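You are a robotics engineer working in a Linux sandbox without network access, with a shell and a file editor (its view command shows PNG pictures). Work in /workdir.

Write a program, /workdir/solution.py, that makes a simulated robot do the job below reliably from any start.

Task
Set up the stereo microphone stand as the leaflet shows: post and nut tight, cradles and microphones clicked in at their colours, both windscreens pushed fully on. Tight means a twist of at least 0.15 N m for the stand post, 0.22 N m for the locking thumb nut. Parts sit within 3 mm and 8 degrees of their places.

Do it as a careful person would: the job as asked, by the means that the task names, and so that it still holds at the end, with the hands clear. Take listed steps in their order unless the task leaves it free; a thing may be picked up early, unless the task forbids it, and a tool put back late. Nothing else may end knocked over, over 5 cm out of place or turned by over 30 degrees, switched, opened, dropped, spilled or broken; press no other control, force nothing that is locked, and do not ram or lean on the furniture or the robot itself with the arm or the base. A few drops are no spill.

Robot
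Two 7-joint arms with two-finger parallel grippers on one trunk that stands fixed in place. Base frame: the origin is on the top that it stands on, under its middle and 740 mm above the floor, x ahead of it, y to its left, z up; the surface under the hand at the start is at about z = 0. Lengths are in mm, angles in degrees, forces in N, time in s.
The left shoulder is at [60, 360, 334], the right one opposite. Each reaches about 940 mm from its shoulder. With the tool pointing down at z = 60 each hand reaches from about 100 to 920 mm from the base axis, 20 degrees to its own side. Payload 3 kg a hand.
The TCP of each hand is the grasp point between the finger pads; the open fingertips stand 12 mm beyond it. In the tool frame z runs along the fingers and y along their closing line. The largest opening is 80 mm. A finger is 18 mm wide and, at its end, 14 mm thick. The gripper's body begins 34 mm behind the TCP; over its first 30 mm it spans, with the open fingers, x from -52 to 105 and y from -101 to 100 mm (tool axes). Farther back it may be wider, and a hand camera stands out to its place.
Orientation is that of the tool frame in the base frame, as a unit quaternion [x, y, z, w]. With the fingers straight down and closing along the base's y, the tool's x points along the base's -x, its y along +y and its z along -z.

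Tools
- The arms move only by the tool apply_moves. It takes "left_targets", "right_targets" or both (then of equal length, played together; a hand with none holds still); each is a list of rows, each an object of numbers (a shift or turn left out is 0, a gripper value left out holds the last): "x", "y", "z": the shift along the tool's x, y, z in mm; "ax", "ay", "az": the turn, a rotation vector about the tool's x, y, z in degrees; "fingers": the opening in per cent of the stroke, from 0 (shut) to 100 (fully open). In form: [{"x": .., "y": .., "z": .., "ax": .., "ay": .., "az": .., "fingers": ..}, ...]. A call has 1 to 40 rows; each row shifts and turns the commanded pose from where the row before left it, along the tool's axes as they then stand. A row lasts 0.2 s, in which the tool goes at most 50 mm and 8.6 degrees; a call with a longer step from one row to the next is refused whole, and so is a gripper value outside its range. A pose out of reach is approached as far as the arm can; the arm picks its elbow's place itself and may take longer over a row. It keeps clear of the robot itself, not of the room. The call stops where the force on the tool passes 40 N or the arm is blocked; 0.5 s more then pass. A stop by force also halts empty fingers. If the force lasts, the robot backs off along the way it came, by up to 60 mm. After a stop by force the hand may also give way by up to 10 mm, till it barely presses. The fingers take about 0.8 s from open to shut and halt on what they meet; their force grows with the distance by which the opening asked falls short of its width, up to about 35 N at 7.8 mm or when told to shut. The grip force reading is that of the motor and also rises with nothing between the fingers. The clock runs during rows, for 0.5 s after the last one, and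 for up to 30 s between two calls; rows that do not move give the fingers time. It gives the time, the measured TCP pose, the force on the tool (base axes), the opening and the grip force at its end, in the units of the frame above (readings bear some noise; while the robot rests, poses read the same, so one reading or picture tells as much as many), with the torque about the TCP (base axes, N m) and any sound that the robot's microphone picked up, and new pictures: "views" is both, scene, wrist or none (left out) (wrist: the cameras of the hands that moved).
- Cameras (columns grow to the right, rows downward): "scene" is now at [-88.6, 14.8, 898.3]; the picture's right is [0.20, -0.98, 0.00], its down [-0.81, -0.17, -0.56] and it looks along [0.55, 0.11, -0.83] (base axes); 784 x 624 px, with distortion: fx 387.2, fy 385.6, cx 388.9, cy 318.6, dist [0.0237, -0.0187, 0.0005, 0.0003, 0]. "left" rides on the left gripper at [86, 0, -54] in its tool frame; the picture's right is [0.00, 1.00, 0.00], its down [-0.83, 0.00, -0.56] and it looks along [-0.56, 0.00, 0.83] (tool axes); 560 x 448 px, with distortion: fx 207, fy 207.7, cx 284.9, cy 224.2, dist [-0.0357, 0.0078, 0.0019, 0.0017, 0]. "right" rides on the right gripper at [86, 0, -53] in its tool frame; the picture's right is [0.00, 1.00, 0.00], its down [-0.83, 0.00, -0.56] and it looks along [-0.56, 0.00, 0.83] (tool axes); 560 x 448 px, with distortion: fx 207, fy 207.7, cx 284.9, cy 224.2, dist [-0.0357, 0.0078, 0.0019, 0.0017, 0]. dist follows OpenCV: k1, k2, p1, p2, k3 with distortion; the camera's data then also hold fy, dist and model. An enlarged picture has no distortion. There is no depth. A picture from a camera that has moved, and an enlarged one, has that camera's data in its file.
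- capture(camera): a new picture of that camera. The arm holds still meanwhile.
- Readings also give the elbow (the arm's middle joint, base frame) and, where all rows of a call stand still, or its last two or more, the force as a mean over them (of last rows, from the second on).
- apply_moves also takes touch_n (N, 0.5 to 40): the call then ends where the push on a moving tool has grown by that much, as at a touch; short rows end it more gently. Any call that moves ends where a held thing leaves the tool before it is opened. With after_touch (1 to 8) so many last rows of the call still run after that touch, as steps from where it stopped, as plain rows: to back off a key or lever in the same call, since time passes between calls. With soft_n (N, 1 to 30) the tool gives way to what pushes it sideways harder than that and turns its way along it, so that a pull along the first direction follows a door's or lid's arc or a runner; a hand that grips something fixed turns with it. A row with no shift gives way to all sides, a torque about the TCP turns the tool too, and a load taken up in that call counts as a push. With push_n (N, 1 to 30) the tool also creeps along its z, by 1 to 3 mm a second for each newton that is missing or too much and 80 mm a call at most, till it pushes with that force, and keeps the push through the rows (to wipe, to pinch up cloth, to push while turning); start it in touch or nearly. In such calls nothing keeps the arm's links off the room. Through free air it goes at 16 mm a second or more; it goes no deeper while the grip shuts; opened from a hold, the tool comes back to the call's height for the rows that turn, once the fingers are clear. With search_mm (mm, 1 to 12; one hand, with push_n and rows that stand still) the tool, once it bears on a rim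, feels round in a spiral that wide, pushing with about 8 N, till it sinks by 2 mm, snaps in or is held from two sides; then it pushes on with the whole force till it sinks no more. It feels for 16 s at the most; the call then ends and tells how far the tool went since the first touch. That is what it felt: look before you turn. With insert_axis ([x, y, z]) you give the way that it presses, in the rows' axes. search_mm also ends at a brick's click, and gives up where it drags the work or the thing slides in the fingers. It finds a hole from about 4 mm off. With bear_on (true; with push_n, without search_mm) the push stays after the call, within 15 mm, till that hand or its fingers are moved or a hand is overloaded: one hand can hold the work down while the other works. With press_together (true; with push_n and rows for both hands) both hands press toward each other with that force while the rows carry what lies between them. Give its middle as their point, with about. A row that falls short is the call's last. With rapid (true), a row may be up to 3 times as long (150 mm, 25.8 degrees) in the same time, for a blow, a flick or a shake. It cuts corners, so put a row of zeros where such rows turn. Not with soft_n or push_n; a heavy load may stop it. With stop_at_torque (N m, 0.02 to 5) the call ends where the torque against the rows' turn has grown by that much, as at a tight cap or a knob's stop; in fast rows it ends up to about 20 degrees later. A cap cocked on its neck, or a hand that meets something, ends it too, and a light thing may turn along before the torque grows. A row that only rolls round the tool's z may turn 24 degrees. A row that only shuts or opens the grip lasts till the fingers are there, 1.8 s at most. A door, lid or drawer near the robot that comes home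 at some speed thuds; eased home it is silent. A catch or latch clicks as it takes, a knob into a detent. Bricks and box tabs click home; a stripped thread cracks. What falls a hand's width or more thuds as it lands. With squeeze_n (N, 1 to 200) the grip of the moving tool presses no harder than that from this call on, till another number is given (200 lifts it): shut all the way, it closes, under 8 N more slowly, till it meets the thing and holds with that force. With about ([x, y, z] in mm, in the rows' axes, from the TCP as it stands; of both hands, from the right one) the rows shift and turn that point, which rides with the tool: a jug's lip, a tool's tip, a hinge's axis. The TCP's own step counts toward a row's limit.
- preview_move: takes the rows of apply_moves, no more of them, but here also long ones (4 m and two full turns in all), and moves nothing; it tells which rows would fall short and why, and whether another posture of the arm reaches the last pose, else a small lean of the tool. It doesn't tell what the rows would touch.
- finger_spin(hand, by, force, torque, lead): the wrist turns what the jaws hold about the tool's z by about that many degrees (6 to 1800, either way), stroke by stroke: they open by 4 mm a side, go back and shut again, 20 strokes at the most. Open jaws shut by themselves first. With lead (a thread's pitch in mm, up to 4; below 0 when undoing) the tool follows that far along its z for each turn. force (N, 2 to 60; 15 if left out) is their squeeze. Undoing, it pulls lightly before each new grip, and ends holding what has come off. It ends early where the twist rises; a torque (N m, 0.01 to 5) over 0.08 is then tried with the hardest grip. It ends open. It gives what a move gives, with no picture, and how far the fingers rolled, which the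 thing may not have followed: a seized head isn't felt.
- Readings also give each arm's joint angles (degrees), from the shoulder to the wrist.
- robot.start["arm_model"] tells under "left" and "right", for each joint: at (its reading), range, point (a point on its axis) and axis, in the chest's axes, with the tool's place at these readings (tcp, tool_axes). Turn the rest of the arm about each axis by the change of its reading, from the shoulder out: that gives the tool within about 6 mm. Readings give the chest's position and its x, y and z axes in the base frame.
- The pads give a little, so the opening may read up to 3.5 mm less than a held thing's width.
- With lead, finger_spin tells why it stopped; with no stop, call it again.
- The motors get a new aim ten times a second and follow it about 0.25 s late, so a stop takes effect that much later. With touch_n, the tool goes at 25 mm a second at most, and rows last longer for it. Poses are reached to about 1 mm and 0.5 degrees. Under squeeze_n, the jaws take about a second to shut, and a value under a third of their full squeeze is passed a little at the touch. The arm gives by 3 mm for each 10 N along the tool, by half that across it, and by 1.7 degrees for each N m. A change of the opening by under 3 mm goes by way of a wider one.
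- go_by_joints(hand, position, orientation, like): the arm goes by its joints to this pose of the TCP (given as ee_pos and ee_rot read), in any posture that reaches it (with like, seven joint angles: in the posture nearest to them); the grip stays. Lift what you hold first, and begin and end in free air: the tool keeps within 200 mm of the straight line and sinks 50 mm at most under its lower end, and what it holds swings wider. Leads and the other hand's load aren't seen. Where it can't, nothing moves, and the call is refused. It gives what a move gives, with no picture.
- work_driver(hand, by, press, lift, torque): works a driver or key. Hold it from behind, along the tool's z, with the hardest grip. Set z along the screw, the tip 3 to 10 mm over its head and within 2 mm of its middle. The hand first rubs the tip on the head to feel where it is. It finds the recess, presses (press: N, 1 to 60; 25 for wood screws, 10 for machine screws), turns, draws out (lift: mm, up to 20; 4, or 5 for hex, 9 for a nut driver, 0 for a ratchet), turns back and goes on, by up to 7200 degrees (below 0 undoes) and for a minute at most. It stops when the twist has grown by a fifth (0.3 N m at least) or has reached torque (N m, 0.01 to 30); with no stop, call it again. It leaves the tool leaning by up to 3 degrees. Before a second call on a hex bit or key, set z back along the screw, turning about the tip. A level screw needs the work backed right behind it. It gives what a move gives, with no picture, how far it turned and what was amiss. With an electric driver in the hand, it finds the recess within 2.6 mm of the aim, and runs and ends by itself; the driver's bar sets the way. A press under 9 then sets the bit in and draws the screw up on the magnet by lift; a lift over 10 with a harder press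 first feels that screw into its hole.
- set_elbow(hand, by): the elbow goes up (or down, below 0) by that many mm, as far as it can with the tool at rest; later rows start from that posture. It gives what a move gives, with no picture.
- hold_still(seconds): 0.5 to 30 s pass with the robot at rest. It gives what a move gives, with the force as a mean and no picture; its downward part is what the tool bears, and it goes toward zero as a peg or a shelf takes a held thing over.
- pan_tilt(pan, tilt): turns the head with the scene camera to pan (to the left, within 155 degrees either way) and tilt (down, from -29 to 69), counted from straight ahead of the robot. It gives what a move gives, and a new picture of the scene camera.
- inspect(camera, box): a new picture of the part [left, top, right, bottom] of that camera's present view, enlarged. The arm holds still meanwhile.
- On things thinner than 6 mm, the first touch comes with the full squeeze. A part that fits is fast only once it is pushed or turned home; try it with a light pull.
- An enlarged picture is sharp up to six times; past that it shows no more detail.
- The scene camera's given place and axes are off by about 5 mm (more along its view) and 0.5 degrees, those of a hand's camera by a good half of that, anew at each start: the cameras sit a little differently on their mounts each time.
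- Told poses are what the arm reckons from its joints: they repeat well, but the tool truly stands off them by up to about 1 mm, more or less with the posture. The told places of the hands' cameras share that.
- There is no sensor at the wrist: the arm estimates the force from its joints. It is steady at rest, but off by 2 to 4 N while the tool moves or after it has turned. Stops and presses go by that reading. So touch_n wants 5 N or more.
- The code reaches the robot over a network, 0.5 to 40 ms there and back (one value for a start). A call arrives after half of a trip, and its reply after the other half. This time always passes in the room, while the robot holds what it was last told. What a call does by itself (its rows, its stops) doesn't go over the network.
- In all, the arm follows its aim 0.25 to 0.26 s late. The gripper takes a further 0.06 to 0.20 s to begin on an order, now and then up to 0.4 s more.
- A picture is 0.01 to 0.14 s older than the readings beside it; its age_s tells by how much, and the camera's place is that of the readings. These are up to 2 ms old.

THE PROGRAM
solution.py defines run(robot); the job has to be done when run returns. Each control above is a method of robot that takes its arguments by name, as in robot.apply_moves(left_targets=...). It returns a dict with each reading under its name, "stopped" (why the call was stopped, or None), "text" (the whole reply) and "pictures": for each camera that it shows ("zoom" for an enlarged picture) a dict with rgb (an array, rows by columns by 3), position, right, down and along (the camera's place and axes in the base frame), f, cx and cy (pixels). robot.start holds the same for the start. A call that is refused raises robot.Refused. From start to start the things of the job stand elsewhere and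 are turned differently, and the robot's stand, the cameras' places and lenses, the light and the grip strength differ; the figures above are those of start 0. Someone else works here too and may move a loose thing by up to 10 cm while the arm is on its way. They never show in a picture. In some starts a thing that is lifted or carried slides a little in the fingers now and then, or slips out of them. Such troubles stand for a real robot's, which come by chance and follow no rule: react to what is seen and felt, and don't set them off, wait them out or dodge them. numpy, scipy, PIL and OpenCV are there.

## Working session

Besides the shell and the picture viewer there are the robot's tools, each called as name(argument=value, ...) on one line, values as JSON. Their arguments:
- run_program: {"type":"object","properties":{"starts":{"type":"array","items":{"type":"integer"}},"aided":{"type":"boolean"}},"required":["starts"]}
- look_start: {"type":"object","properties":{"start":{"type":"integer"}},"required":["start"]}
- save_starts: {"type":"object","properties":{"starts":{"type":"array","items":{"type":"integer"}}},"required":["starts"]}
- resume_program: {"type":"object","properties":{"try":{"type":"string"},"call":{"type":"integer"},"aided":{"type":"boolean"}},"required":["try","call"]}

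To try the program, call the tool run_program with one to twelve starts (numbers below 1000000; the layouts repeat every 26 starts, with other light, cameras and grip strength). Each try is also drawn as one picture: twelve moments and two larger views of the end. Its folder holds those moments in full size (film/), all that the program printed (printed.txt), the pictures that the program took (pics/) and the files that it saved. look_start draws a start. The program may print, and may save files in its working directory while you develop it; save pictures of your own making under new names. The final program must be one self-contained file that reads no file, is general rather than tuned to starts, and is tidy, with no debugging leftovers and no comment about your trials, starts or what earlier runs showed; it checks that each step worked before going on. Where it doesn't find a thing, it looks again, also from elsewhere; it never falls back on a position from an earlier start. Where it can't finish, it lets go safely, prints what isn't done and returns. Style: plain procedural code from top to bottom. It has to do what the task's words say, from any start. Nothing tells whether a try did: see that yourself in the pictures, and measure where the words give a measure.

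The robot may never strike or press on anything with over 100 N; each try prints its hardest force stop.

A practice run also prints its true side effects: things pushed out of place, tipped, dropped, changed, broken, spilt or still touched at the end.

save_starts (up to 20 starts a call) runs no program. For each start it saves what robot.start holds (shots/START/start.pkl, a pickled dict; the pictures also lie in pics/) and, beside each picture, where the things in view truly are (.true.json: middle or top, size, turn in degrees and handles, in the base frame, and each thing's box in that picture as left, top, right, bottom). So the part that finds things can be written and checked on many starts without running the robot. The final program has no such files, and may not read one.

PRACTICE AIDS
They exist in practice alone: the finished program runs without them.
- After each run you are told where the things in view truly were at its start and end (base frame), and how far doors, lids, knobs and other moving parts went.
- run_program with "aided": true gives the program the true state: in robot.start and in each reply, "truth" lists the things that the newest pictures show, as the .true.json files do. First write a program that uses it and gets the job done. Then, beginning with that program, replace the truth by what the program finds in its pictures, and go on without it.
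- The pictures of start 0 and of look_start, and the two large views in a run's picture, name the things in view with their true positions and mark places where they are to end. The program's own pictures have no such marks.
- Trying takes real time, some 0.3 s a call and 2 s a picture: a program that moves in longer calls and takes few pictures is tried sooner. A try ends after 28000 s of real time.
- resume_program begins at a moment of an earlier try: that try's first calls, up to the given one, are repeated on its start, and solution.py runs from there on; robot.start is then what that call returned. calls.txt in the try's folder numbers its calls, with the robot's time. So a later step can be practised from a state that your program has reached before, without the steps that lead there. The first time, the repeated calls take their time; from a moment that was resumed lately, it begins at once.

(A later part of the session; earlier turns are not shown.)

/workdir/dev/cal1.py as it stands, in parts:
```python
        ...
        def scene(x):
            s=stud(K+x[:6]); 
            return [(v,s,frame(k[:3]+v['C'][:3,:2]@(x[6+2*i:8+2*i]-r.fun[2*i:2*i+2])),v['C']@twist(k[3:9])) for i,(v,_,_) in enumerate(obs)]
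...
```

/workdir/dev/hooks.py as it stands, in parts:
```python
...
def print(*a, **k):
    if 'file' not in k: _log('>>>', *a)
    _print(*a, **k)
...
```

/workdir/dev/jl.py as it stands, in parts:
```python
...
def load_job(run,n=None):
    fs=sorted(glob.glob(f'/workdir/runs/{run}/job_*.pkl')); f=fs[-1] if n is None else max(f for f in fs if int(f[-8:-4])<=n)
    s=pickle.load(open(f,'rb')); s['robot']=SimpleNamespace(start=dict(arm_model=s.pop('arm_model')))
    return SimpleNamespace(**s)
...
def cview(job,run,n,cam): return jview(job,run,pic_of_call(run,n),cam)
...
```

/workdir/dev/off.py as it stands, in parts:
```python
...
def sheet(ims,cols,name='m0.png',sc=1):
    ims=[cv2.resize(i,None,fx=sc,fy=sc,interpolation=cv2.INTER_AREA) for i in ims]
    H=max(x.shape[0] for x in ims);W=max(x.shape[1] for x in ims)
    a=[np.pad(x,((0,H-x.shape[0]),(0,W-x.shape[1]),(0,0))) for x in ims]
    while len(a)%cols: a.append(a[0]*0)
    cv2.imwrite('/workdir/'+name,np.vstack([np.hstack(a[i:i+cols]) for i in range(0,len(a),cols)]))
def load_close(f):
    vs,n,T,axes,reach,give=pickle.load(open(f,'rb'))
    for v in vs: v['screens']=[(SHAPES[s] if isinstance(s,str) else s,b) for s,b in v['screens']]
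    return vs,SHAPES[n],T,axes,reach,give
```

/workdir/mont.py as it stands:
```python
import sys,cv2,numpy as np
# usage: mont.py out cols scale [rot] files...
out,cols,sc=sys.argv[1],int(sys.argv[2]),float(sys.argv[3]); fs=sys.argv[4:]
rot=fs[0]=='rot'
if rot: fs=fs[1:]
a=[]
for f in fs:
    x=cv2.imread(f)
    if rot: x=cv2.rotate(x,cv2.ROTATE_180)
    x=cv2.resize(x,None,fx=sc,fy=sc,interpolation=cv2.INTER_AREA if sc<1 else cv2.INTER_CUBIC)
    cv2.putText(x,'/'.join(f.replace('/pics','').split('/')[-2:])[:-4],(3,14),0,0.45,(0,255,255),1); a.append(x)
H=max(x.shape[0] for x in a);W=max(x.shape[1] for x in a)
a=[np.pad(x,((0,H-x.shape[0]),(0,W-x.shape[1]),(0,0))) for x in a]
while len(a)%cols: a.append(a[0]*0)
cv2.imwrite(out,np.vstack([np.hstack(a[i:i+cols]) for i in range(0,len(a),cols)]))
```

View /workdir/m0.png

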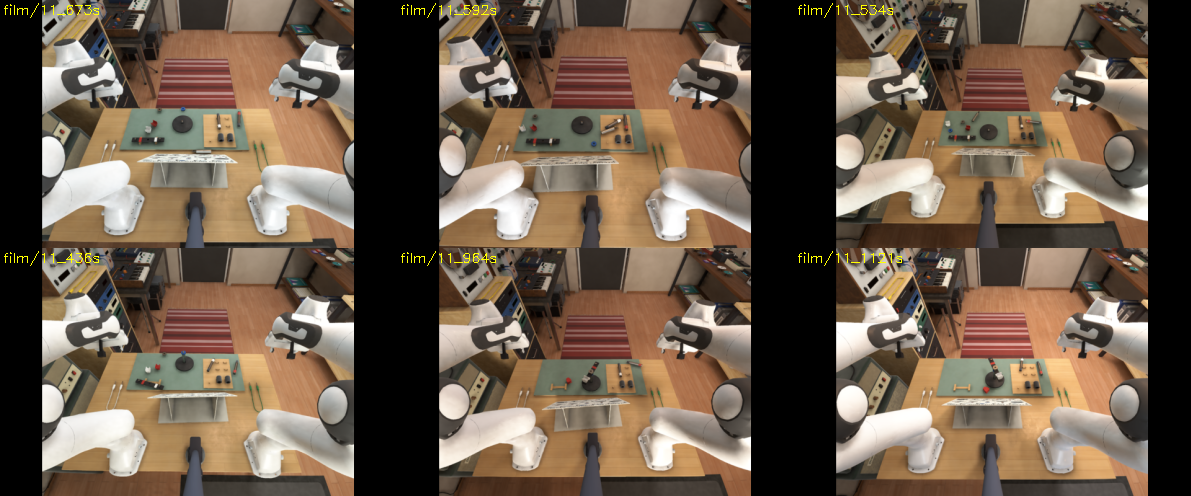

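```bash
cd /workdir; awk '$1>=108 && $1<=118' runs/030_start81/trace.txt | cut -c1-200; sed -n '109,117p' runs/030_start81/calls.txt | cut -c1-220; awk '$1>=340 && $1<=346' runs/030_start84/trace.txt | cut -c1-200;  awk '$1>=339 && $1<=345' runs/030_start79/trace.txt | cut -c1-200; awk '$1>=423 && $1<=428' runs/030_start73/trace.txt | cut -c1-200
```

```text
109 309.1 apply_ l [511.9 175.4  76.9] yaw -30.1 lean 0.2 F [ 0.6 -0.9  0. ] w 51.8 0.0 j [  3.  20.  17. 139. -15.  23.   3.] e [238. 326. 606.]
110 311.8 apply_ l [511.3 175.6  25. ] yaw -30.1 lean 0.2 F [-1.4  1.3 -0.6] w 51.8 0.1 j [  7.  28.  12. 137. -20.  17.   7.] e [274. 316. 577.]
111 312.7 apply_ l [512.2 175.7  21.3] yaw -30.1 lean 0.3 F [-2.2  0.4  0.8] w 51.8 0.1 j [  7.  28.  12. 137. -20.  16.   6.] e [277. 317. 574.]
112 313.7 apply_ l [512.2 175.7  21.3] yaw -30.1 lean 0.3 F [-1.5 -0.4  1. ] w 51.8 0.1 j [  7.  28.  12. 137. -20.  16.   6.] e [277. 317. 574.]
113 314.6 apply_ l [512.2 175.7  21.3] yaw -30.1 lean 0.3 F [-1.6 -0.5  1.1] w 51.8 0.1 j [  7.  28.  12. 137. -20.  16.   6.] e [277. 317. 574.]
114 315.5 apply_ l [511.5 176.1  21. ] yaw -30.0 lean 0.1 F [ 0.7 -0.5  1. ] w 51.8 0.0 j [  7.  28.  12. 137. -20.  17.   7.] e [277. 316. 574.]
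115 316.4 apply_ l [511.5 176.1  21. ] yaw -29.9 lean 0.0 F [-0.2  0.3  2.1] w 51.8 0.1 j [  7.  28.  12. 137. -20.  17.   7.] e [277. 316. 574.]
116 317.2 apply_ l [511.5 176.3  21.1] yaw -30.0 lean 0.2 F [-0.4 -0.5  0.6] w 46.1 0.1 j [  7.  28.  12. 137. -20.  17.   6.] e [277. 317. 574.]
117 318.4 apply_ l [510.6 175.5  71.2] yaw -30.0 lean 0.1 F [ 0.8  0.  -0.7] w 46.1 0.2 j [  3.  20.  17. 139. -15.  22.   3.] e [242. 326. 603.]
118 320.7 apply_ l [448.7 438.7 329.5] yaw 11.8 lean 0.2 F [ 0.4  0.1 -2.3] w 46.1 0.0 j [-17. -26.   5. 146.   3.  60.  -2.] e [ -2. 333. 654.]
109 309.1 s apply_moves
110 311.8 s apply_moves
111 312.7 s apply_moves
112 313.7 s apply_moves
113 314.6 s apply_moves
114 315.5 s apply_moves
115 316.4 s apply_moves
116 317.2 s apply_moves
117 318.4 s apply_moves
341 685.0 apply_ l [556.  267.2  77. ] yaw -15.1 lean 0.1 F [ 0.3 -0.6  0.6] w 51.8 0.1 j [  1.  20.   8. 136.  -7.  24.   1.] e [246. 344. 602.]
342 687.7 apply_ l [556.7 267.3  25.1] yaw -15.1 lean 0.1 F [0.5 2.1 0. ] w 51.8 0.1 j [  3.  28.   6. 134. -10.  18.   2.] e [282. 339. 573.]
343 688.6 apply_ l [555.6 267.6  21.6] yaw -15.1 lean 0.1 F [-0.4  1.9  0.1] w 51.8 0.2 j [  3.  29.   6. 134. -10.  17.   2.] e [284. 339. 571.]
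344 689.5 apply_ l [554.7 267.9  21.6] yaw -14.6 lean 0.2 F [-0.5  1.8  0.5] w 48.2 0.2 j [  3.  29.   6. 134.  -9.  17.   3.] e [284. 339. 571.]
345 690.6 apply_ l [556.4 266.3  70.9] yaw -15.1 lean 0.3 F [-0.5  2.2 -0.5] w 48.2 0.0 j [  1.  21.   8. 136.  -7.  24.   1.] e [251. 343. 598.]
346 692.9 apply_ l [450.7 438.3 330.2] yaw 11.6 lean 0.2 F [ 1.   1.3 -1.3] w 48.2 0.0 j [-11. -26.  -0. 145.  -0.  61.   0.] e [ -3. 348. 654.]
339 827.6 apply_ l [584.6 356.9  28.2] yaw -0.1 lean 0.1 F [-1.7 -0.3  0.6] w 31.5 39.4 j [-10.  30.   9. 130. -13.  21.  10.] e [288. 388. 567.]
340 828.7 apply_ l [584.6 356.8  25.6] yaw -0.1 lean 0.1 F [-1.1 -0.4  0.2] w 31.5 39.5 j [-10.  30.   9. 130. -13.  20.  10.] e [289. 388. 565.]
341 829.8 apply_ l [584.7 356.5  23. ] yaw -0.2 lean 0.3 F [-0.3 -0.9 -0.5] w 31.5 39.0 j [-10.  31.   9. 130. -13.  20.   9.] e [291. 389. 563.]
342 830.9 apply_ l [585.1 356.7  21.8] yaw -0.1 lean 0.3 F [-1.6 -0.8  3.5] w 31.5 38.8 j [-10.  31.   9. 130. -13.  20.   9.] e [292. 389. 562.]
343 831.8 apply_ l [585.2 356.5  21.3] yaw -0.0 lean 0.2 F [-1.1 -0.1  1.6] w 40.5 0.0 j [-10.  31.   9. 130. -13.  20.  10.] e [292. 388. 562.]
344 833.8 apply_ l [583.4 357.4 329. ] yaw -0.1 lean 0.2 F [-2.  -0.4 -0.1] w 40.5 0.2 j [-14.  -4.  14. 124.   1.  60.  -1.] e [121. 354. 655.]
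345 835.1 apply_ l [450.3 439.6 328.6] yaw 11.7 lean 0.0 F [-1.5 -1.8  1.1] w 40.5 0.0 j [-21. -26.   9. 146.   4.  60.  -4.] e [  2. 325. 653.]
423 1021.5 apply_ r [635.6  48.9 231.3] yaw 71.2 lean 0.2 F [ -4.7  -5.2 -13.2] w 30.8 0.1 j [ 16.  36.  24.  86. -16.  62. -27.] e [ 286. -258.  547.]
425 1023.6 apply_ r [662.5  39.  221.5] yaw 71.2 lean 0.0 F [ -4.9  -5.6 -13.8] w 0.0 27.6 j [ 16.  40.  23.  80. -16.  63. -29.] e [ 300. -257.  530.]
426 1024.9 apply_ r [662.8  39.3 205.6] yaw 71.2 lean 0.2 F [ -3.5  -6.3 -13.2] w 0.0 27.4 j [ 16.  41.  23.  81. -17.  62. -29.] e [ 304. -255.  525.]
427 1026.4 apply_ l [449.6 440.1 328.8] yaw 11.7 lean 0.3 F [ 1.4 -2.3 -1.2] w 80.1 0.1 j [-14. -26.   2. 146.   1.  61.  -1.] e [ -1. 341. 654.]
428 1027.6 apply_ r [663.1  38.7 329.8] yaw 71.2 lean 0.2 F [ -4.   -5.3 -14.3] w 0.0 27.7 j [ 17.  35.  24.  71. -14.  76. -31.] e [ 284. -257.  548.]
```

```bash
cd /workdir; awk '$4=="r" && $1>=385 && $1<=450' runs/030_start73/trace.txt | cut -c1-150; awk '/===== red microphone/{f=1} f' runs/030_start73/log.txt | cut -c1-170 | head -40
```

```text
396 985.9 apply_ r [ 592.7 -300.6  169.1] yaw 6.3 lean 0.1 F [1.  1.5 4.2] w 80.1 0.1 j [ -7.  12.  13. 130.  -4.  38.   3.] e [ 206. -359.  626.]
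398 991.4 apply_ r [ 563.  -337.5   77.4] yaw -91.6 lean 2.2 F [ 4.3  6.5 11.9] w 39.9 0.1 j [  5.  20.  -2. 136.   7.  24.  88.] e [ 245. -348.  603.
400 992.7 apply_ r [ 562.7 -337.6   78.6] yaw -91.6 lean 2.7 F [ 4.2  6.3 11.2] w 39.9 0.1 j [  4.  20.  -1. 136.   8.  24.  87.] e [ 244. -349.  604.
401 995.5 apply_ r [ 563.6 -335.    26.8] yaw -91.6 lean 2.7 F [ 0.2 -2.2  0.6] w 39.9 0.1 j [  4.  28.  -0. 134.   9.  18.  86.] e [ 281. -347.  575.
402 996.4 apply_ r [ 563.2 -335.3   23.1] yaw -91.1 lean 2.7 F [-0.2 -1.9  0. ] w 39.9 0.1 j [  3.  28.  -0. 134.   9.  17.  86.] e [ 283. -347.  572.
403 997.3 apply_ r [ 563.2 -335.2   23.1] yaw -91.1 lean 2.7 F [-0.2 -2.  -0.1] w 39.9 0.1 j [  3.  28.  -0. 134.   9.  17.  86.] e [ 283. -347.  572.
404 998.8 apply_ r [ 563.2 -335.2   23. ] yaw -91.6 lean 2.7 F [ 0.1 -2.   0.1] w 18.9 35.3 j [  4.  28.  -0. 134.   9.  17.  86.] e [ 283. -347.  572
405 1000.1 apply_ r [ 562.8 -334.5   87.9] yaw -91.5 lean 2.6 F [ 0.5 -2.1 -0.7] w 18.9 34.5 j [  5.  18.  -2. 136.   8.  25.  88.] e [ 238. -347.  60
406 1001.4 apply_ r [ 563.5 -334.6  220. ] yaw -91.6 lean 2.6 F [-0.6 -1.  -1.9] w 18.9 35.2 j [  6.   2.  -4. 135.   4.  44.  91.] e [ 151. -356.  64
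407 1006.4 apply_ r [701.4  64.1 219.2] yaw 70.4 lean 0.3 F [ -3.6  -5.5 -14.8] w 18.9 35.2 j [ 20.  51.  23.  61. -18.  71. -30.] e [ 324. -230.  476
409 1007.9 apply_ r [647.3  82.8 219.4] yaw 70.8 lean 0.1 F [ -3.5  -5.6 -12.9] w 18.9 35.0 j [ 20.  43.  24.  76. -18.  66. -25.] e [ 302. -236.  515
412 1009.3 apply_ r [674.2  76.5 208.3] yaw 70.9 lean 2.7 F [ -4.5  -5.1 -14. ] w 18.9 34.9 j [ 22.  49.  22.  65. -19.  72. -27.] e [ 317. -223.  482
413 1010.4 apply_ r [674.5  76.6 198.2] yaw 70.9 lean 3.2 F [ -2.9  -5.1 -12.9] w 18.9 34.8 j [ 22.  50.  22.  65. -19.  71. -27.] e [ 318. -221.  478
414 1011.5 apply_ r [674.9  76.4 194.7] yaw 70.9 lean 3.2 F [ -3.2  -4.6 -13. ] w 18.9 35.0 j [ 22.  50.  22.  65. -19.  71. -27.] e [ 319. -221.  477
415 1012.6 apply_ r [674.8  76.7 192.5] yaw 70.9 lean 3.2 F [ -3.6  -4.8 -13.3] w 18.9 35.3 j [ 22.  50.  22.  65. -19.  71. -27.] e [ 319. -221.  476
416 1013.8 apply_ r [674.8  76.8 189.2] yaw 70.9 lean 3.2 F [ -3.4  -4.7 -13.4] w 18.9 35.4 j [ 22.  51.  22.  65. -20.  70. -27.] e [ 320. -220.  475
417 1014.9 apply_ r [674.9  76.9 186.5] yaw 70.9 lean 3.2 F [ -4.5  -4.4 -13. ] w 18.9 35.1 j [ 22.  51.  22.  65. -20.  70. -27.] e [ 320. -220.  474
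418 1016.0 apply_ r [675.1  77.2 183.9] yaw 70.9 lean 3.2 F [ -4.7  -4.8 -13.1] w 18.9 34.6 j [ 22.  51.  22.  65. -20.  70. -27.] e [ 321. -220.  472
419 1017.3 apply_ r [675.1  77.2 183.9] yaw 71.4 lean 3.2 F [ -4.5  -4.9 -12.8] w 30.8 0.1 j [ 22.  51.  22.  65. -20.  70. -27.] e [ 321. -220.  472.
420 1018.7 apply_ r [675.6  79.3 232.3] yaw 71.4 lean 3.1 F [ -3.   -4.6 -13.2] w 30.8 0.1 j [ 23.  49.  22.  61. -19.  75. -28.] e [ 314. -219.  483.
421 1020.0 apply_ r [688.6  30.6 231.1] yaw 71.2 lean 0.2 F [ -5.8  -5.1 -13.9] w 30.8 0.0 j [ 16.  43.  23.  73. -17.  67. -31.] e [ 311. -255.  514.
423 1021.5 apply_ r [635.6  48.9 231.3] yaw 71.2 lean 0.2 F [ -4.7  -5.2 -13.2] w 30.8 0.1 j [ 16.  36.  24.  86. -16.  62. -27.] e [ 286. -258.  547.
425 1023.6 apply_ r [662.5  39.  221.5] yaw 71.2 lean 0.0 F [ -4.9  -5.6 -13.8] w 0.0 27.6 j [ 16.  40.  23.  80. -16.  63. -29.] e [ 300. -257.  530.
426 1024.9 apply_ r [662.8  39.3 205.6] yaw 71.2 lean 0.2 F [ -3.5  -6.3 -13.2] w 0.0 27.4 j [ 16.  41.  23.  81. -17.  62. -29.] e [ 304. -255.  525.
428 1027.6 apply_ r [663.1  38.7 329.8] yaw 71.2 lean 0.2 F [ -4.   -5.3 -14.3] w 0.0 27.7 j [ 17.  35.  24.  71. -14.  76. -31.] e [ 284. -257.  548.
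429 1030.5 apply_ r [ 448.3 -441.3  330. ] yaw -11.7 lean 0.3 F [-1.3 -2.3 -6.4] w 0.0 27.4 j [-17. -26.   5. 146.   3.  61.  -2.] e [  -2. -334.  654
430 1032.4 apply_ r [ 449.1 -440.3  330.1] yaw -11.7 lean 0.2 F [-1.8 -2.9 -6.1] w 80.1 0.1 j [-17. -26.   5. 146.   3.  61.  -2.] e [  -1. -334.  654
435 1049.1 apply_ r [ 626.9 -135.9  182.5] yaw 21.6 lean 0.4 F [-2.3 -4.8 -9. ] w 80.1 0.1 j [  2.  22.  20. 113. -11.  46.   7.] e [ 250. -323.  597.
437 1055.6 apply_ r [ 619.9 -166.1   82.8] yaw 122.6 lean 0.5 F [ -6.8  -6.3 -15.1] w 39.9 0.1 j [-14.  35.  33. 116. -32.  38. -82.] e [ 302. -372.  
439 1056.9 apply_ r [ 620.1 -166.3   82.1] yaw 122.6 lean 0.1 F [ -7.3  -6.5 -16.3] w 39.9 0.0 j [-14.  35.  33. 116. -31.  37. -83.] e [ 303. -374.  
440 1059.6 apply_ r [ 620.2 -166.4   31.6] yaw 122.6 lean 0.2 F [1.2 0.3 0.9] w 39.9 0.0 j [-10.  41.  28. 114. -35.  33. -80.] e [ 326. -369.  523.]
441 1060.5 apply_ r [ 620.1 -166.5   27.4] yaw 122.6 lean 0.1 F [0.8 0.2 0.3] w 39.9 0.0 j [-10.  42.  28. 114. -36.  33. -80.] e [ 328. -369.  521.]
442 1061.5 apply_ r [ 621.2 -166.7   27.5] yaw 122.6 lean 0.1 F [ 0.4  0.4 -0.2] w 39.9 0.1 j [-10.  42.  28. 114. -36.  33. -80.] e [ 328. -369.  521
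443 1062.4 apply_ r [ 620.2 -166.6   27.3] yaw 122.6 lean 0.1 F [ 0.6  0.8 -0.7] w 39.9 0.0 j [-10.  42.  28. 114. -36.  33. -80.] e [ 328. -369.  521
444 1063.3 apply_ r [ 620.2 -166.6   27.3] yaw 122.6 lean 0.1 F [ 0.7  0.9 -0.6] w 39.9 0.0 j [-10.  42.  28. 114. -36.  33. -80.] e [ 328. -369.  521
445 1064.2 apply_ r [ 621.1 -166.6   27.4] yaw 122.6 lean 0.1 F [ 0.1  0.6 -0.1] w 39.9 0.1 j [-10.  42.  28. 114. -36.  33. -80.] e [ 328. -369.  521
446 1065.8 apply_ r [ 621.1 -166.7   27.3] yaw 122.1 lean 0.1 F [ 0.   0.6 -0.5] w 18.9 35.1 j [-10.  42.  28. 114. -36.  33. -80.] e [ 328. -369.  52
447 1067.2 apply_ r [ 621.1 -166.3   92.4] yaw 122.1 lean 0.3 F [ 1.9  0.5 -1. ] w 18.9 34.6 j [-14.  34.  34. 116. -30.  39. -83.] e [ 298. -373.  55
448 1067.9 apply_ r [ 621.7 -178.7  100.4] yaw 122.1 lean 2.7 F [ 2.1 -0.1 -0.7] w 18.9 35.1 j [-14.  32.  32. 117. -32.  39. -82.] e [ 291. -371.  56
449 1069.2 apply_ r [ 621.6 -178.5  100.6] yaw 122.1 lean 2.7 F [1.5 0.  0.2] w 24.8 0.1 j [-14.  32.  32. 117. -32.  39. -82.] e [ 290. -371.  565.]
[390 957s] ===== red microphone real 3118
[395 961s]   TRUE crad[663,42,166]/-19/0
[395 961s]   afresh red microphone [ 567.9 -305.5    9.9] z[0.07 1.   0.01] xb-93.8 [0.77, 0.24, 0.16] 6.9s
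[395 961s]   afresh first windscreen [ 385.8 -216.7   32. ] z[ 1.   -0.01 -0.01] xb-0.4 [0.74, 0.51, 0.46, 0.41, 0.36] 7.9s
[395 961s]   afresh second windscreen [ 386.2 -156.4   32. ] z[ 1.   -0.01 -0.01] xb-0.3 [0.67, 0.51, 0.46, 0.41, 0.36] 7.5s
[397 986s]   near red microphone 0.82 [ 564.4 -300.6   16.8] z[0.03 1.   0.03] xb-91.6 moved [-3.6  4.9  7. ]
[397 986s]   afresh red microphone [ 564.1 -300.3   18.2] z[0.03 1.   0.04] xb-91.9 [0.85] 1.6s
[397 986s]   plan red microphone right 7.0 [ 563.2 -334.4   23. ] z[ 0.    0.04 -1.  ] xb88.5 (40, 20) 0.3s
[399 991s]   plan red microphone right 7.0 [ 563.4 -334.5   23.1] z[ 0.    0.05 -1.  ] xb88.6 (40, 20) 0.5s
[404 999s]   closed 18.9 [-0.37 -0.08  0.28 -0.03  0.    0.19] [0.1, -2.0, 0.1]
[410 1008s]   close red cradle 2 0.67 [662.4  42.1 147.2] z[ 0. -0.  1.] xb-19.2 d [-0.5 -0.3  0.2 -0.   0.  -0. ] 0.2s
[411 1008s]   close red microphone 1 0.93 [634.9  47.6 214.3] z[-0.33 -0.94 -0.05] xb-108.7 d [ 3.5 -0.1  0.4 -0.  -2.9  0.4] 0.1s
[418 1016s]   feed 15 0.5 -> 1.0 [674.6  77.2 182.7] z[-0.02 -0.05 -1.  ] xb-109.0 [-4.7, -4.8, -13.1]
[424 1022s]   close red cradle 2 0.92 [662.7  41.9 146.8] z[-0.  0.  1.] xb-19.2 d [ 0.3 -0.2 -0.4 -0.  -0.  -0. ] 0.2s
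[424 1022s]   close red microphone 2 0.87 [663.   41.1 179.2] z[-0.33 -0.95  0.01] xb66.2 d [ 0.3 -0.7 -1.7 -0.4  0.1  0.1] 0.4s
[424 1022s]   CONFIRM red microphone [-0.1  -0.56 -0.03]
[426 1025s] >>> Setback: the right hand has met something.
[430 1032s] ===== white microphone real 3227
[434 1032s]   TRUE micr[662,39,179]/-19/11
[434 1032s]   afresh first windscreen [ 385.7 -216.7   32.1] z[ 1.   -0.01 -0.01] xb-0.4 [0.72, 0.58, 0.45, 0.4, 0.37] 6.8s
[434 1032s]   afresh second windscreen [ 386.2 -156.5   32. ] z[ 1.   -0.   -0.01] xb-0.2 [0.69, 0.58, 0.45, 0.4, 0.37] 6.7s
[436 1049s]   near white microphone 0.82 [ 604.9 -142.    23.4] z[ 0.53 -0.85  0.01] xb122.3 moved [ 2.1  0.8 -0.5]
[436 1049s]   afresh white microphone [ 604.9 -142.    23.4] z[ 0.53 -0.85  0.01] xb122.3 [0.82, 0.39, 0.39, 0.22] 2.4s
[436 1049s]   plan white microphone right 4.6 [ 620.4 -166.4   27.8] z[ 0.01 -0.01 -1.  ] xb-57.7 (40, 20) 0.5s
[438 1056s]   plan white microphone right 4.8 [ 620.7 -166.2   27.2] z[ 0. -0. -1.] xb-57.5 (40, 20) 0.5s
[446 1066s]   closed 18.9 [ 0.38 -0.31  0.13  0.06  0.06  0.41] [0.0, 0.6, -0.5]
[448 1068s]   DROP white microphone 3
[449 1069s] >>> Setback: (dropped the white microphone).
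[450 1070s]   ! apply_moves ['heard: thud']
[453 1078s] ===== red microphone real 3291
[457 1078s]   TRUE micr[1039,-150,-724]/76/62
[457 1078s]   afresh white microphone None [0.36, 0.26, 0.19, 0.14, 0.0] 14.3s
[457 1078s]   afresh first windscreen [ 385.7 -216.7   32.1] z[ 1.   -0.01 -0.01] xb-0.3 [0.72, 0.55, 0.46, 0.4, 0.38] 5.4s
[457 1078s]   afresh second windscreen [ 386.2 -156.4   32.1] z[ 1.   -0.01 -0.01] xb-0.3 [0.67, 0.55, 0.46, 0.4, 0.38] 5.2s
[461 1107s]   close red cradle 2 0.83 [662.6  42.1 146.6] z[-0.  0.  1.] xb-19.1 d [-0.1  0.2 -0.2 -0.   0.   0.1] 0.2s
[461 1107s]   close red microphone 2 0.87 [663.1  41.  178.5] z[-0.32 -0.95 -0.  ] xb-100.2 d [ 0.1 -0.1 -0.8  0.6 -0.2  0.2] 0.3s
[461 1107s]   CONFIRM red microphone [-0.59 -0.93  0.22]
[468 1117s]   ! apply_moves ['heard: snap']
[468 1117s]   lean 8.5 [0.24 0.52 0.5 ] [-2.1, 0.6, 4.7]
[474 1122s]   close red cradle 2 0.82 [662.2  42.2 146.7] z[0. 0. 1.] xb-19.1 d [-0.4  0.   0.1 -0.   0.  -0. ] 0.2s
```

```bash
cd /workdir; cat > dev/t1.py <<'E'
import json,glob,numpy as np
for s in range(0,26,2):
    t=json.load(open(glob.glob(f'shots/{s}/pics/*scene.true.json')[0] if glob.glob(f'shots/{s}/pics/*scene.true.json') else glob.glob(f'shots/{s}/*scene*.true.json')[0]))
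    t=t if isinstance(t,list) else t.get('things',t)
    d={x['name']:x for x in t}
    if s==0:
        for k,x in d.items(): print(k,{a:b for a,b in x.items() if a in('centre','size','yaw','top','tilt')})
    b=[x for k,x in d.items() if 'board' in k or 'mat' in k][0]; l=[x for k,x in d.items() if 'leaf' in k or 'easel' in k]
    print(s,[(np.round(np.subtract(x.get('centre',x.get('top')),b.get('centre',b.get('top')))).tolist(),x.get('size'),x.get('yaw')) for x in l], b.get('yaw'))
E
python3 dev/t1.py; ls runs/030_start81/fit_* | tail -5; ls runs/030_start75/fit_* | tail -3;  ls runs/030_start83/fit_*post* | tail -8
```

```text
microphone stand foot {'centre': [527.0, 70.0, 30.0], 'size': [140.0, 140.0, 42.0], 'yaw': -155.0, 'tilt': 0}
damping ring {'centre': [387.0, -8.0, 14.0], 'size': [32.0, 32.0, 9.0], 'yaw': -93.0, 'tilt': 0}
stereo bar {'centre': [398.0, 300.0, 31.0], 'size': [200.0, 28.0, 20.0], 'yaw': 90.0, 'tilt': 0}
foam windscreen {'centre': [414.0, -157.0, 32.0], 'size': [36.0, 36.0, 48.0], 'yaw': 90.0, 'tilt': 90}
stand post {'centre': [393.0, -90.0, 71.0], 'size': [23.0, 23.0, 114.0], 'yaw': 90.0, 'tilt': 0}
locking thumb nut {'centre': [588.0, 387.0, 17.0], 'size': [32.0, 32.0, 16.0], 'yaw': 102.0, 'tilt': 0}
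microphone cradle {'centre': [490.0, 374.0, 28.0], 'size': [27.0, 32.0, 38.0], 'yaw': -38.0, 'tilt': 0}
white banded microphone {'centre': [527.0, -137.0, 24.0], 'size': [20.0, 124.0, 20.0], 'yaw': -145.0, 'tilt': 11}
red banded microphone {'centre': [540.0, -214.0, 31.0], 'size': [20.0, 124.0, 20.0], 'yaw': 90.0, 'tilt': 7}
microphone caddy {'centre': [483.0, -150.0, 19.0], 'size': [200.0, 260.0, 19.0], 'yaw': 90.0, 'tilt': 0}
bar rest {'centre': [398.0, 300.0, 15.0], 'size': [112.0, 50.0, 12.0], 'yaw': 90.0, 'tilt': 0}
microphone project board {'centre': [503.0, 70.0, 5.0], 'size': [800.0, 330.0, 9.0], 'yaw': 90.0, 'tilt': 0}
green patch plug {'centre': [371.0, -419.0, 7.0], 'size': [14.0, 14.0, 68.0], 'yaw': -71.0, 'tilt': 90}
0 [] 90.0
2 [([-282.0, 51.0, 128.0], [420.0, 193.0, 265.0], 90.0)] 90.0
4 [([-275.0, 58.0, 128.0], [420.0, 193.0, 265.0], 90.0)] 90.0
6 [] 90.0
8 [([-279.0, 9.0, 128.0], [420.0, 193.0, 265.0], 89.0)] 90.0
10 [] 90.0
12 [([-294.0, 43.0, 128.0], [420.0, 193.0, 265.0], 94.0)] 90.0
14 [] 90.0
16 [] 91.0
18 [] 90.0
20 [] 90.0
22 [] 90.0
24 [] 90.0
runs/030_start81/fit_0396_near_red_cradle.jpg
runs/030_start81/fit_0427_near_red_cradle.jpg
runs/030_start81/fit_0446_near_red_cradle.jpg
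runs/030_start81/fit_0455_near_red_cradle.jpg
runs/030_start81/fit_0464_near_red_cradle.jpg
runs/030_start75/fit_0168_near_bar.jpg
runs/030_start75/fit_0177_near_bar.jpg
runs/030_start75/fit_0186_near_bar.jpg
runs/030_start83/fit_0085_near_post.jpg
runs/030_start83/fit_0094_near_post.jpg
runs/030_start83/fit_0103_close_post.jpg
runs/030_start83/fit_0116_near_post.jpg
runs/030_start83/fit_0126_near_post.jpg
runs/030_start83/fit_0157_near_post.jpg
runs/030_start83/fit_0169_close_post.jpg
runs/030_start83/fit_0182_near_post.jpg
```

```bash
cd /workdir; python3 mont.py m0.png 4 0.75 runs/030_start81/fit_0396_near_red_cradle.jpg runs/030_start81/fit_0446_near_red_cradle.jpg runs/030_start75/fit_0168_near_bar.jpg runs/030_start76/fit_0165_near_bar.jpg runs/030_start83/fit_0067_near_post.jpg runs/030_start83/fit_0076_near_post.jpg runs/030_start83/fit_0182_near_post.jpg runs/030_start84/fit_0586_near_red_cradle.jpg; awk '/^\[85 /{f=1} f' runs/030_start83/log.txt | cut -c1-170 | grep -v "windscreen\|=====\|TRUE $\|cradle\|microphone" | head -40
```

```text
[85 258s]   near post 0.55 [ 451.6 -124.5   25.4] z[-0.31 -0.95  0.05] xb71.5 moved [-0.3 -1.8  2.3]
[85 258s]   afresh post [ 428.1 -209.1   15.6] z[0.27 0.96 0.05] xb-105.7 [0.78, 0.53, 0.41, 0.38, 0.37] 7.0s
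[85 258s]   plan post right inf None (None, None) 0.1s
[85 258s] >>> Setback: the right hand has no room to take the post.
[92 270s]   afresh post [ 450.  -122.    25.8] z[-0.28 -0.96 -0.  ] xb-106.3 [0.65, 0.64, 0.64, 0.6, 0.59] 29.1s
[94 302s]   near post 0.62 [ 452.  -123.    23.9] z[-0.27 -0.96 -0.04] xb-105.9 moved [ 2.5 -1.1 -4.4]
[94 302s]   afresh post [ 452.  -123.    23.9] z[-0.27 -0.96 -0.04] xb-105.9 [0.79, 0.78, 0.45, 0.38, 0.37] 6.3s
[94 302s]   plan post right 68.6 [ 438.4 -171.1   27.6] z[ 0.01  0.04 -1.  ] xb-105.7 (43.5, 23.5) 0.1s
[96 311s]   plan post right 68.6 [ 438.2 -171.1   27.6] z[ 0.01  0.05 -1.  ] xb-105.6 (43.5, 23.5) 0.1s
[101 318s]   closed 22.0 [ 0.2  -0.29 -0.01 -0.08 -0.08  0.07] [-2.5, 0.4, -2.9]
[103 319s]   close post 1 0.63 [ 451.3 -121.9   88.4] z[-0.27 -0.96 -0.01] xb-82.7 d [-1.5 -0.2 -1.2  0.   2.5 -0.1] 0.1s
[112 332s]   feed 20 -1 -> -1.0 [596.2  91.   27.6] z[-0. -0. -1.] xb9.8 [-3.3, -0.6, 2.2]
[116 339s]   near post 0.43 [548.   85.9  17.8] z[0.99 0.14 0.09] xb-175.8 moved [2.4 1.  0.6]
[116 339s]   afresh post None [0.5, 0.4, 0.3, 0.25, 0.23] 3.0s
[116 339s] >>> Setback: the post is not where it was.
[124 349s]   TRUE post[580,89,21]/-80/90
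[124 349s]   afresh post [397.2 235.4  32.8] z[ 0. -1. -0.] xb-90.1 [0.58, 0.58, 0.57, 0.54, 0.5] 36.1s
[124 349s]   afresh bar None [0.9, 0.19, 0.14] 7.0s
[126 381s]   near post 0.48 [397.7 237.8  33. ] z[-0.01 -1.    0.02] xb89.7 moved [0.1 2.3 1.4]
[126 381s]   afresh post None [0.47, 0.45, 0.28, 0.19, 0.15] 4.3s
[126 381s] >>> Setback: the post is not where it was.
[133 390s]   afresh post [396.5 141.8  32.8] z[ 0.02  1.   -0.  ] xb89.1 [0.6, 0.58, 0.56, 0.55, 0.5] 30.5s
[155 443s]   afresh post [637.8  98.2  16.8] z[-0.99 -0.16  0.  ] xb9.1 [0.84, 0.63, 0.62, 0.6, 0.59] 82.5s
[155 443s]   afresh bar [399.6 200.5  21. ] z[-0.  0.  1.] xb89.4 [0.9, 0.2, 0.19] 6.1s
[157 476s]   near post 0.66 [636.4 103.5  11.5] z[-0.98 -0.18 -0.04] xb-169.7 moved [-1.1  4.3 -8.1]
[157 476s]   afresh post [636.5  98.9  20.6] z[-0.98 -0.19 -0.08] xb-169.7 [0.69, 0.56, 0.41, 0.35, 0.34] 3.1s
[157 476s]   plan post left 71.7 [627.7  97.2  25.2] z[-0.54 -0.1  -0.84] xb10.7 (43.5, 23.5) 0.1s
[159 485s]   plan post left 63.6 [586.5  89.2  22.2] z[-0. -0. -1.] xb-170.4 (43.5, 23.5) 0.1s
[167 500s]   closed 22.0 [ 0.25 -0.35  0.49 -0.24 -0.08 -0.04] [0.2, -0.7, 0.4]
[169 501s]   close post 1 0.80 [636.7  97.2  85.2] z[-0.99 -0.17 -0.  ] xb-141.2 d [-1.1 -0.5  1.3  0.  -0.2 -0. ] 0.1s
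[178 516s]   feed 20 -1 -> -1.0 [596.9 114.2  23.1] z[-0.  0. -1.] xb-24.6 [-1.6, -1.6, -1.9]
[182 524s]   near post 0.42 [552.2 139.5  20.1] z[ 0.91 -0.42 -0.01] xb-67.9 moved [ 1.6  3.9 -0.2]
[182 524s]   afresh post None [0.5, 0.37, 0.32, 0.29, 0.23] 2.9s
[182 524s] >>> Setback: the post is not where it was.
```

View /workdir/m0.png

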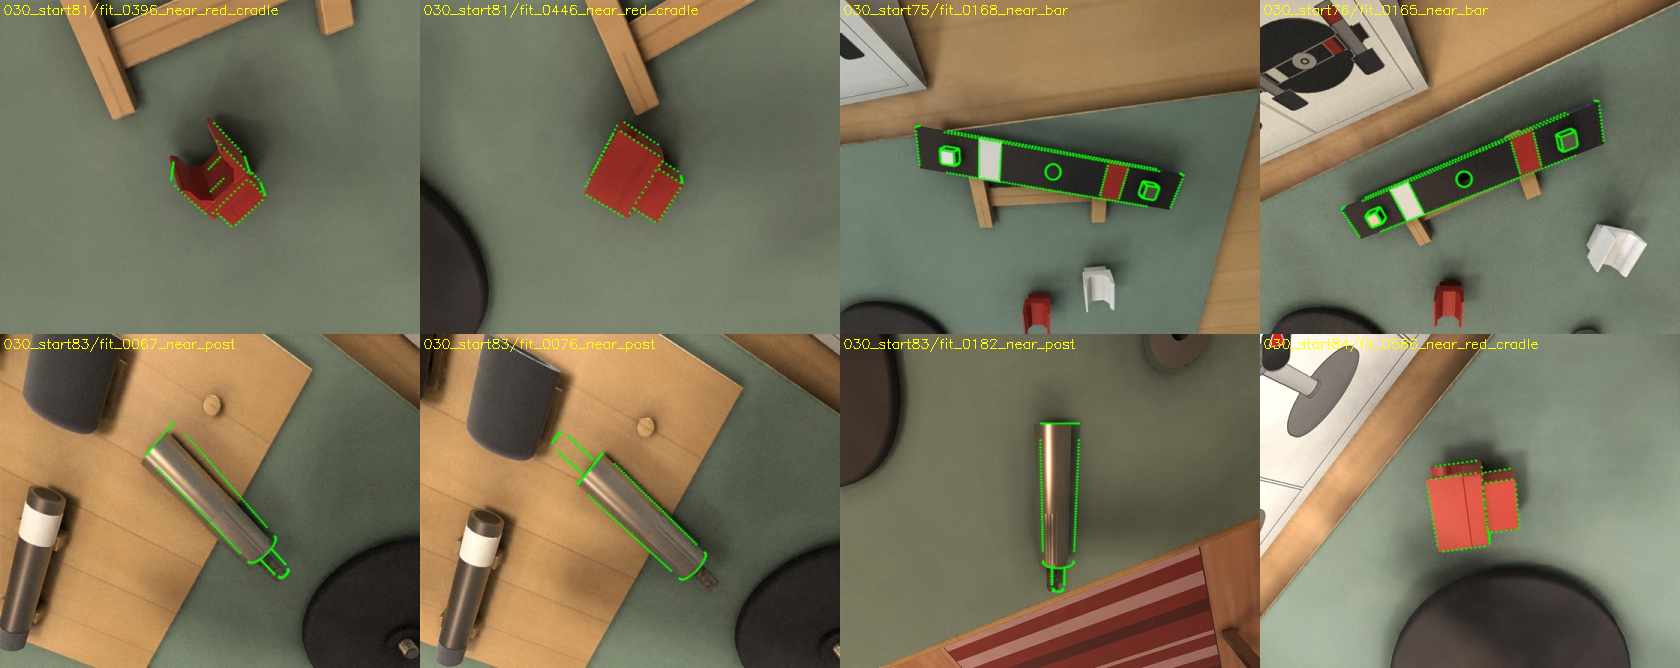

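```bash
cd /workdir; grep -h ">>> Setback" runs/02[2-9]_*/log.txt | sed 's/^.*Setback: //' | cut -c1-70 | sed 's/[0-9.-]\+/N/g' | sort | uniq -c | sort -rn | head -24; grep -H "near " runs/02[5-9]_*/log.txt | awk -F'moved' '{split($2,a,/[][ ]+/); if (a[2]^2+a[3]^2>100) print}' | cut -c1-150 | head -30;  grep -B6 -A6 "ring has moved" runs/030_start80/log.txt | cut -c1-150
```

```text
     10 the fingers met nothing to press onN
      7 the right hand has no room to take the red microphoneN
      6 the white microphone is not where it wasN
      6 the white microphone does not click inN
      6 the second windscreen sits N mm off its placeN
      6 the red cradle is not where it wasN
      6 the nut is not to be seenN
      6 the bar is not seen in its placeN
      5 the second windscreen is not where it wasN
      5 the right arm stopped: stopped in row N (right hand): the force on the
      5 the right arm stopped: stopped in row N (right hand): the force on th
      5 the first windscreen sits N mm off its placeN
      5 the fingers did not close on the part aloneN
      4 the red microphone does not click inN
      3 the ring has movedN
      2 the right arm stopped: stopped in row N (right hand): the held thing l
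      2 the red microphone cannot be put on as it is heldN
      2 the red cradle has movedN
      2 the left arm stopped: stopped in row N (left hand): the held thing lef
      2 the left arm stopped: stopped in row N (left hand): the force on the 
      1 the white microphone cannot be put on as it is heldN
      1 the right arm stopped: stopped in row N (left hand): the held thing le
      1 the red microphone sits N mm off its placeN
      1 the red microphone is not where it wasN
runs/028_start53/log.txt:[4 6s]   near caddy 0.14 [579.1 516.7   9. ] z[ 0. -0.  1.] xb170.4 moved [10.1  9.5 -0. ]
runs/028_start53/log.txt:[4 6s]   near caddy 0.11 [579.3 499.    9. ] z[ 0. -0.  1.] xb-9.7 moved [10.4 -8.1  0. ]
runs/028_start53/log.txt:[37 83s]   near caddy 0.13 [572.4 520.5   9. ] z[-0. -0.  1.] xb170.7 moved [10.4 10.5  0. ]
runs/028_start55/log.txt:[12 40s]   near foot 0.88 [439.9  14.1   8.6] z[ 0.   -0.01  1.  ] xb0.0 moved [12.   4.6 -0.4]
runs/028_start55/log.txt:[560 944s]   near second windscreen 0.19 [686.  457.3  25.7] z[ 0.16 -0.98  0.09] xb99.7 moved [-12.7   3.1   1. ]
runs/028_start55/log.txt:[713 1178s]   near second windscreen 0.00 [535.7  30.4  27. ] z[-0.31 -0.95 -0.  ] xb-108.3 moved [16. 18.  0.]
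runs/028_start58/log.txt:[4 5s]   near caddy 0.46 [ 493.3 -252.2    9. ] z[-0.01  0.    1.  ] xb179.6 moved [ -0.6 -12.7   0. ]
runs/028_start58/log.txt:[4 5s]   near caddy 0.35 [ 491.7 -251.6    9. ] z[-0.  0.  1.] xb-2.6 moved [ -2.2 -12.2   0. ]
runs/028_start58/log.txt:[13 41s]   near foot 0.78 [467.8 -28.9   8.5] z[-0. -0.  1.] xb-0.0 moved [-11.5   5.8  -0.5]
runs/028_start58/log.txt:[36 83s]   near caddy 0.29 [ 480.8 -244.6    9. ] z[-0.  0.  1.] xb178.8 moved [ -0.7 -10.9  -0. ]
runs/028_start58/log.txt:[36 83s]   near caddy 0.46 [ 481.4 -244.2    9. ] z[0. 0. 1.] xb-0.3 moved [ -0.1 -10.5   0. ]
runs/028_start59/log.txt:[12 40s]   near foot 0.85 [516.5  66.7   9.1] z[-0.  0.  1.] xb0.0 moved [14.2 -5.2  0.1]
runs/028_start60/log.txt:[36 81s]   near caddy 0.44 [ 480.7 -139.     9. ] z[-0.01  0.    1.  ] xb-0.4 moved [  0.9 -10.5   0. ]
runs/029_start61/log.txt:[552 918s]   near second windscreen 0.29 [687.9 420.7  25.5] z[-0.   -1.    0.07] xb91.2 moved [  6.4 -22.3   0.4]
runs/029_start65/log.txt:[13 41s]   near foot 0.74 [517.5  69.9   9.1] z[0. 0. 1.] xb0.0 moved [8.7 9.1 0.1]
runs/029_start69/log.txt:[12 40s]   near foot 0.68 [521.3  -3.4   9.2] z[-0.01 -0.    1.  ] xb-0.0 moved [-12.4   7.8   0.2]
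runs/029_start71/log.txt:[12 39s]   near foot 0.90 [541.4  17.6   9.4] z[ 0. -0.  1.] xb-0.0 moved [  7.1 -11.4   0.4]
runs/029_start72/log.txt:[12 38s]   near foot 0.87 [437.   77.3   9.4] z[-0.  0.  1.] xb-0.0 moved [  2.2 -11.5   0.4]
[227 509s]   CONFIRM post [-0.25  0.21  0.59]
[227 509s] >>> The post is on.
[227 509s] ===== ring real 2121
[233 520s]   TRUE post[444,69,96]/125/0
[235 523s]   near ring 0.98 [480.5 438.8   9. ] z[0.   0.01 1.  ] xb0.0 moved [-0.2  1.1  0. ]
[235 523s]   plan ring left 0.8 [480.5 438.8  22.2] z[ 0.  0. -1.] xb-120.0 (52, 32) 0.0s
[237 526s] >>> Setback: the ring has moved.
[240 530s] ===== ring real 2170
[244 530s]   TRUE ring[422,427,14]/93/0
[244 530s]   near ring 0.00 [481.8 439.5   9. ] z[ 0. -0.  1.] xb0.0 moved [1.3 0.7 0. ]
[244 530s]   afresh ring [421.8 427.1   9. ] z[0. 0. 1.] xb0.0 [0.96] 0.2s
[246 533s]   near ring 0.97 [421.4 428.1   8.9] z[-0.  0.  1.] xb0.0 moved [-0.4  1.1 -0.1]
[246 533s]   plan ring left 0.9 [421.4 428.2  22.2] z[-0.  0. -1.] xb90.0 (52, 32) 0.0s
```

```bash
cd /workdir; cat > dev/t1.py <<'E'
exec(open('/workdir/dev/jl.py').read())
run='030_start83'; job=load_job(run,159)
v=cview(job,run,159,'left'); v0=cview(job,run,157,'left')
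vs,sh,T,axes,reach,give=load_close(f'runs/{run}/close_0169.pkl')
sheet([v0['rgb'][:,:,::-1],v['rgb'][:,:,::-1],vs[0]['rgb'][:,:,::-1]],3)
E
python3 dev/t1.py
```

```text
(no output)
```

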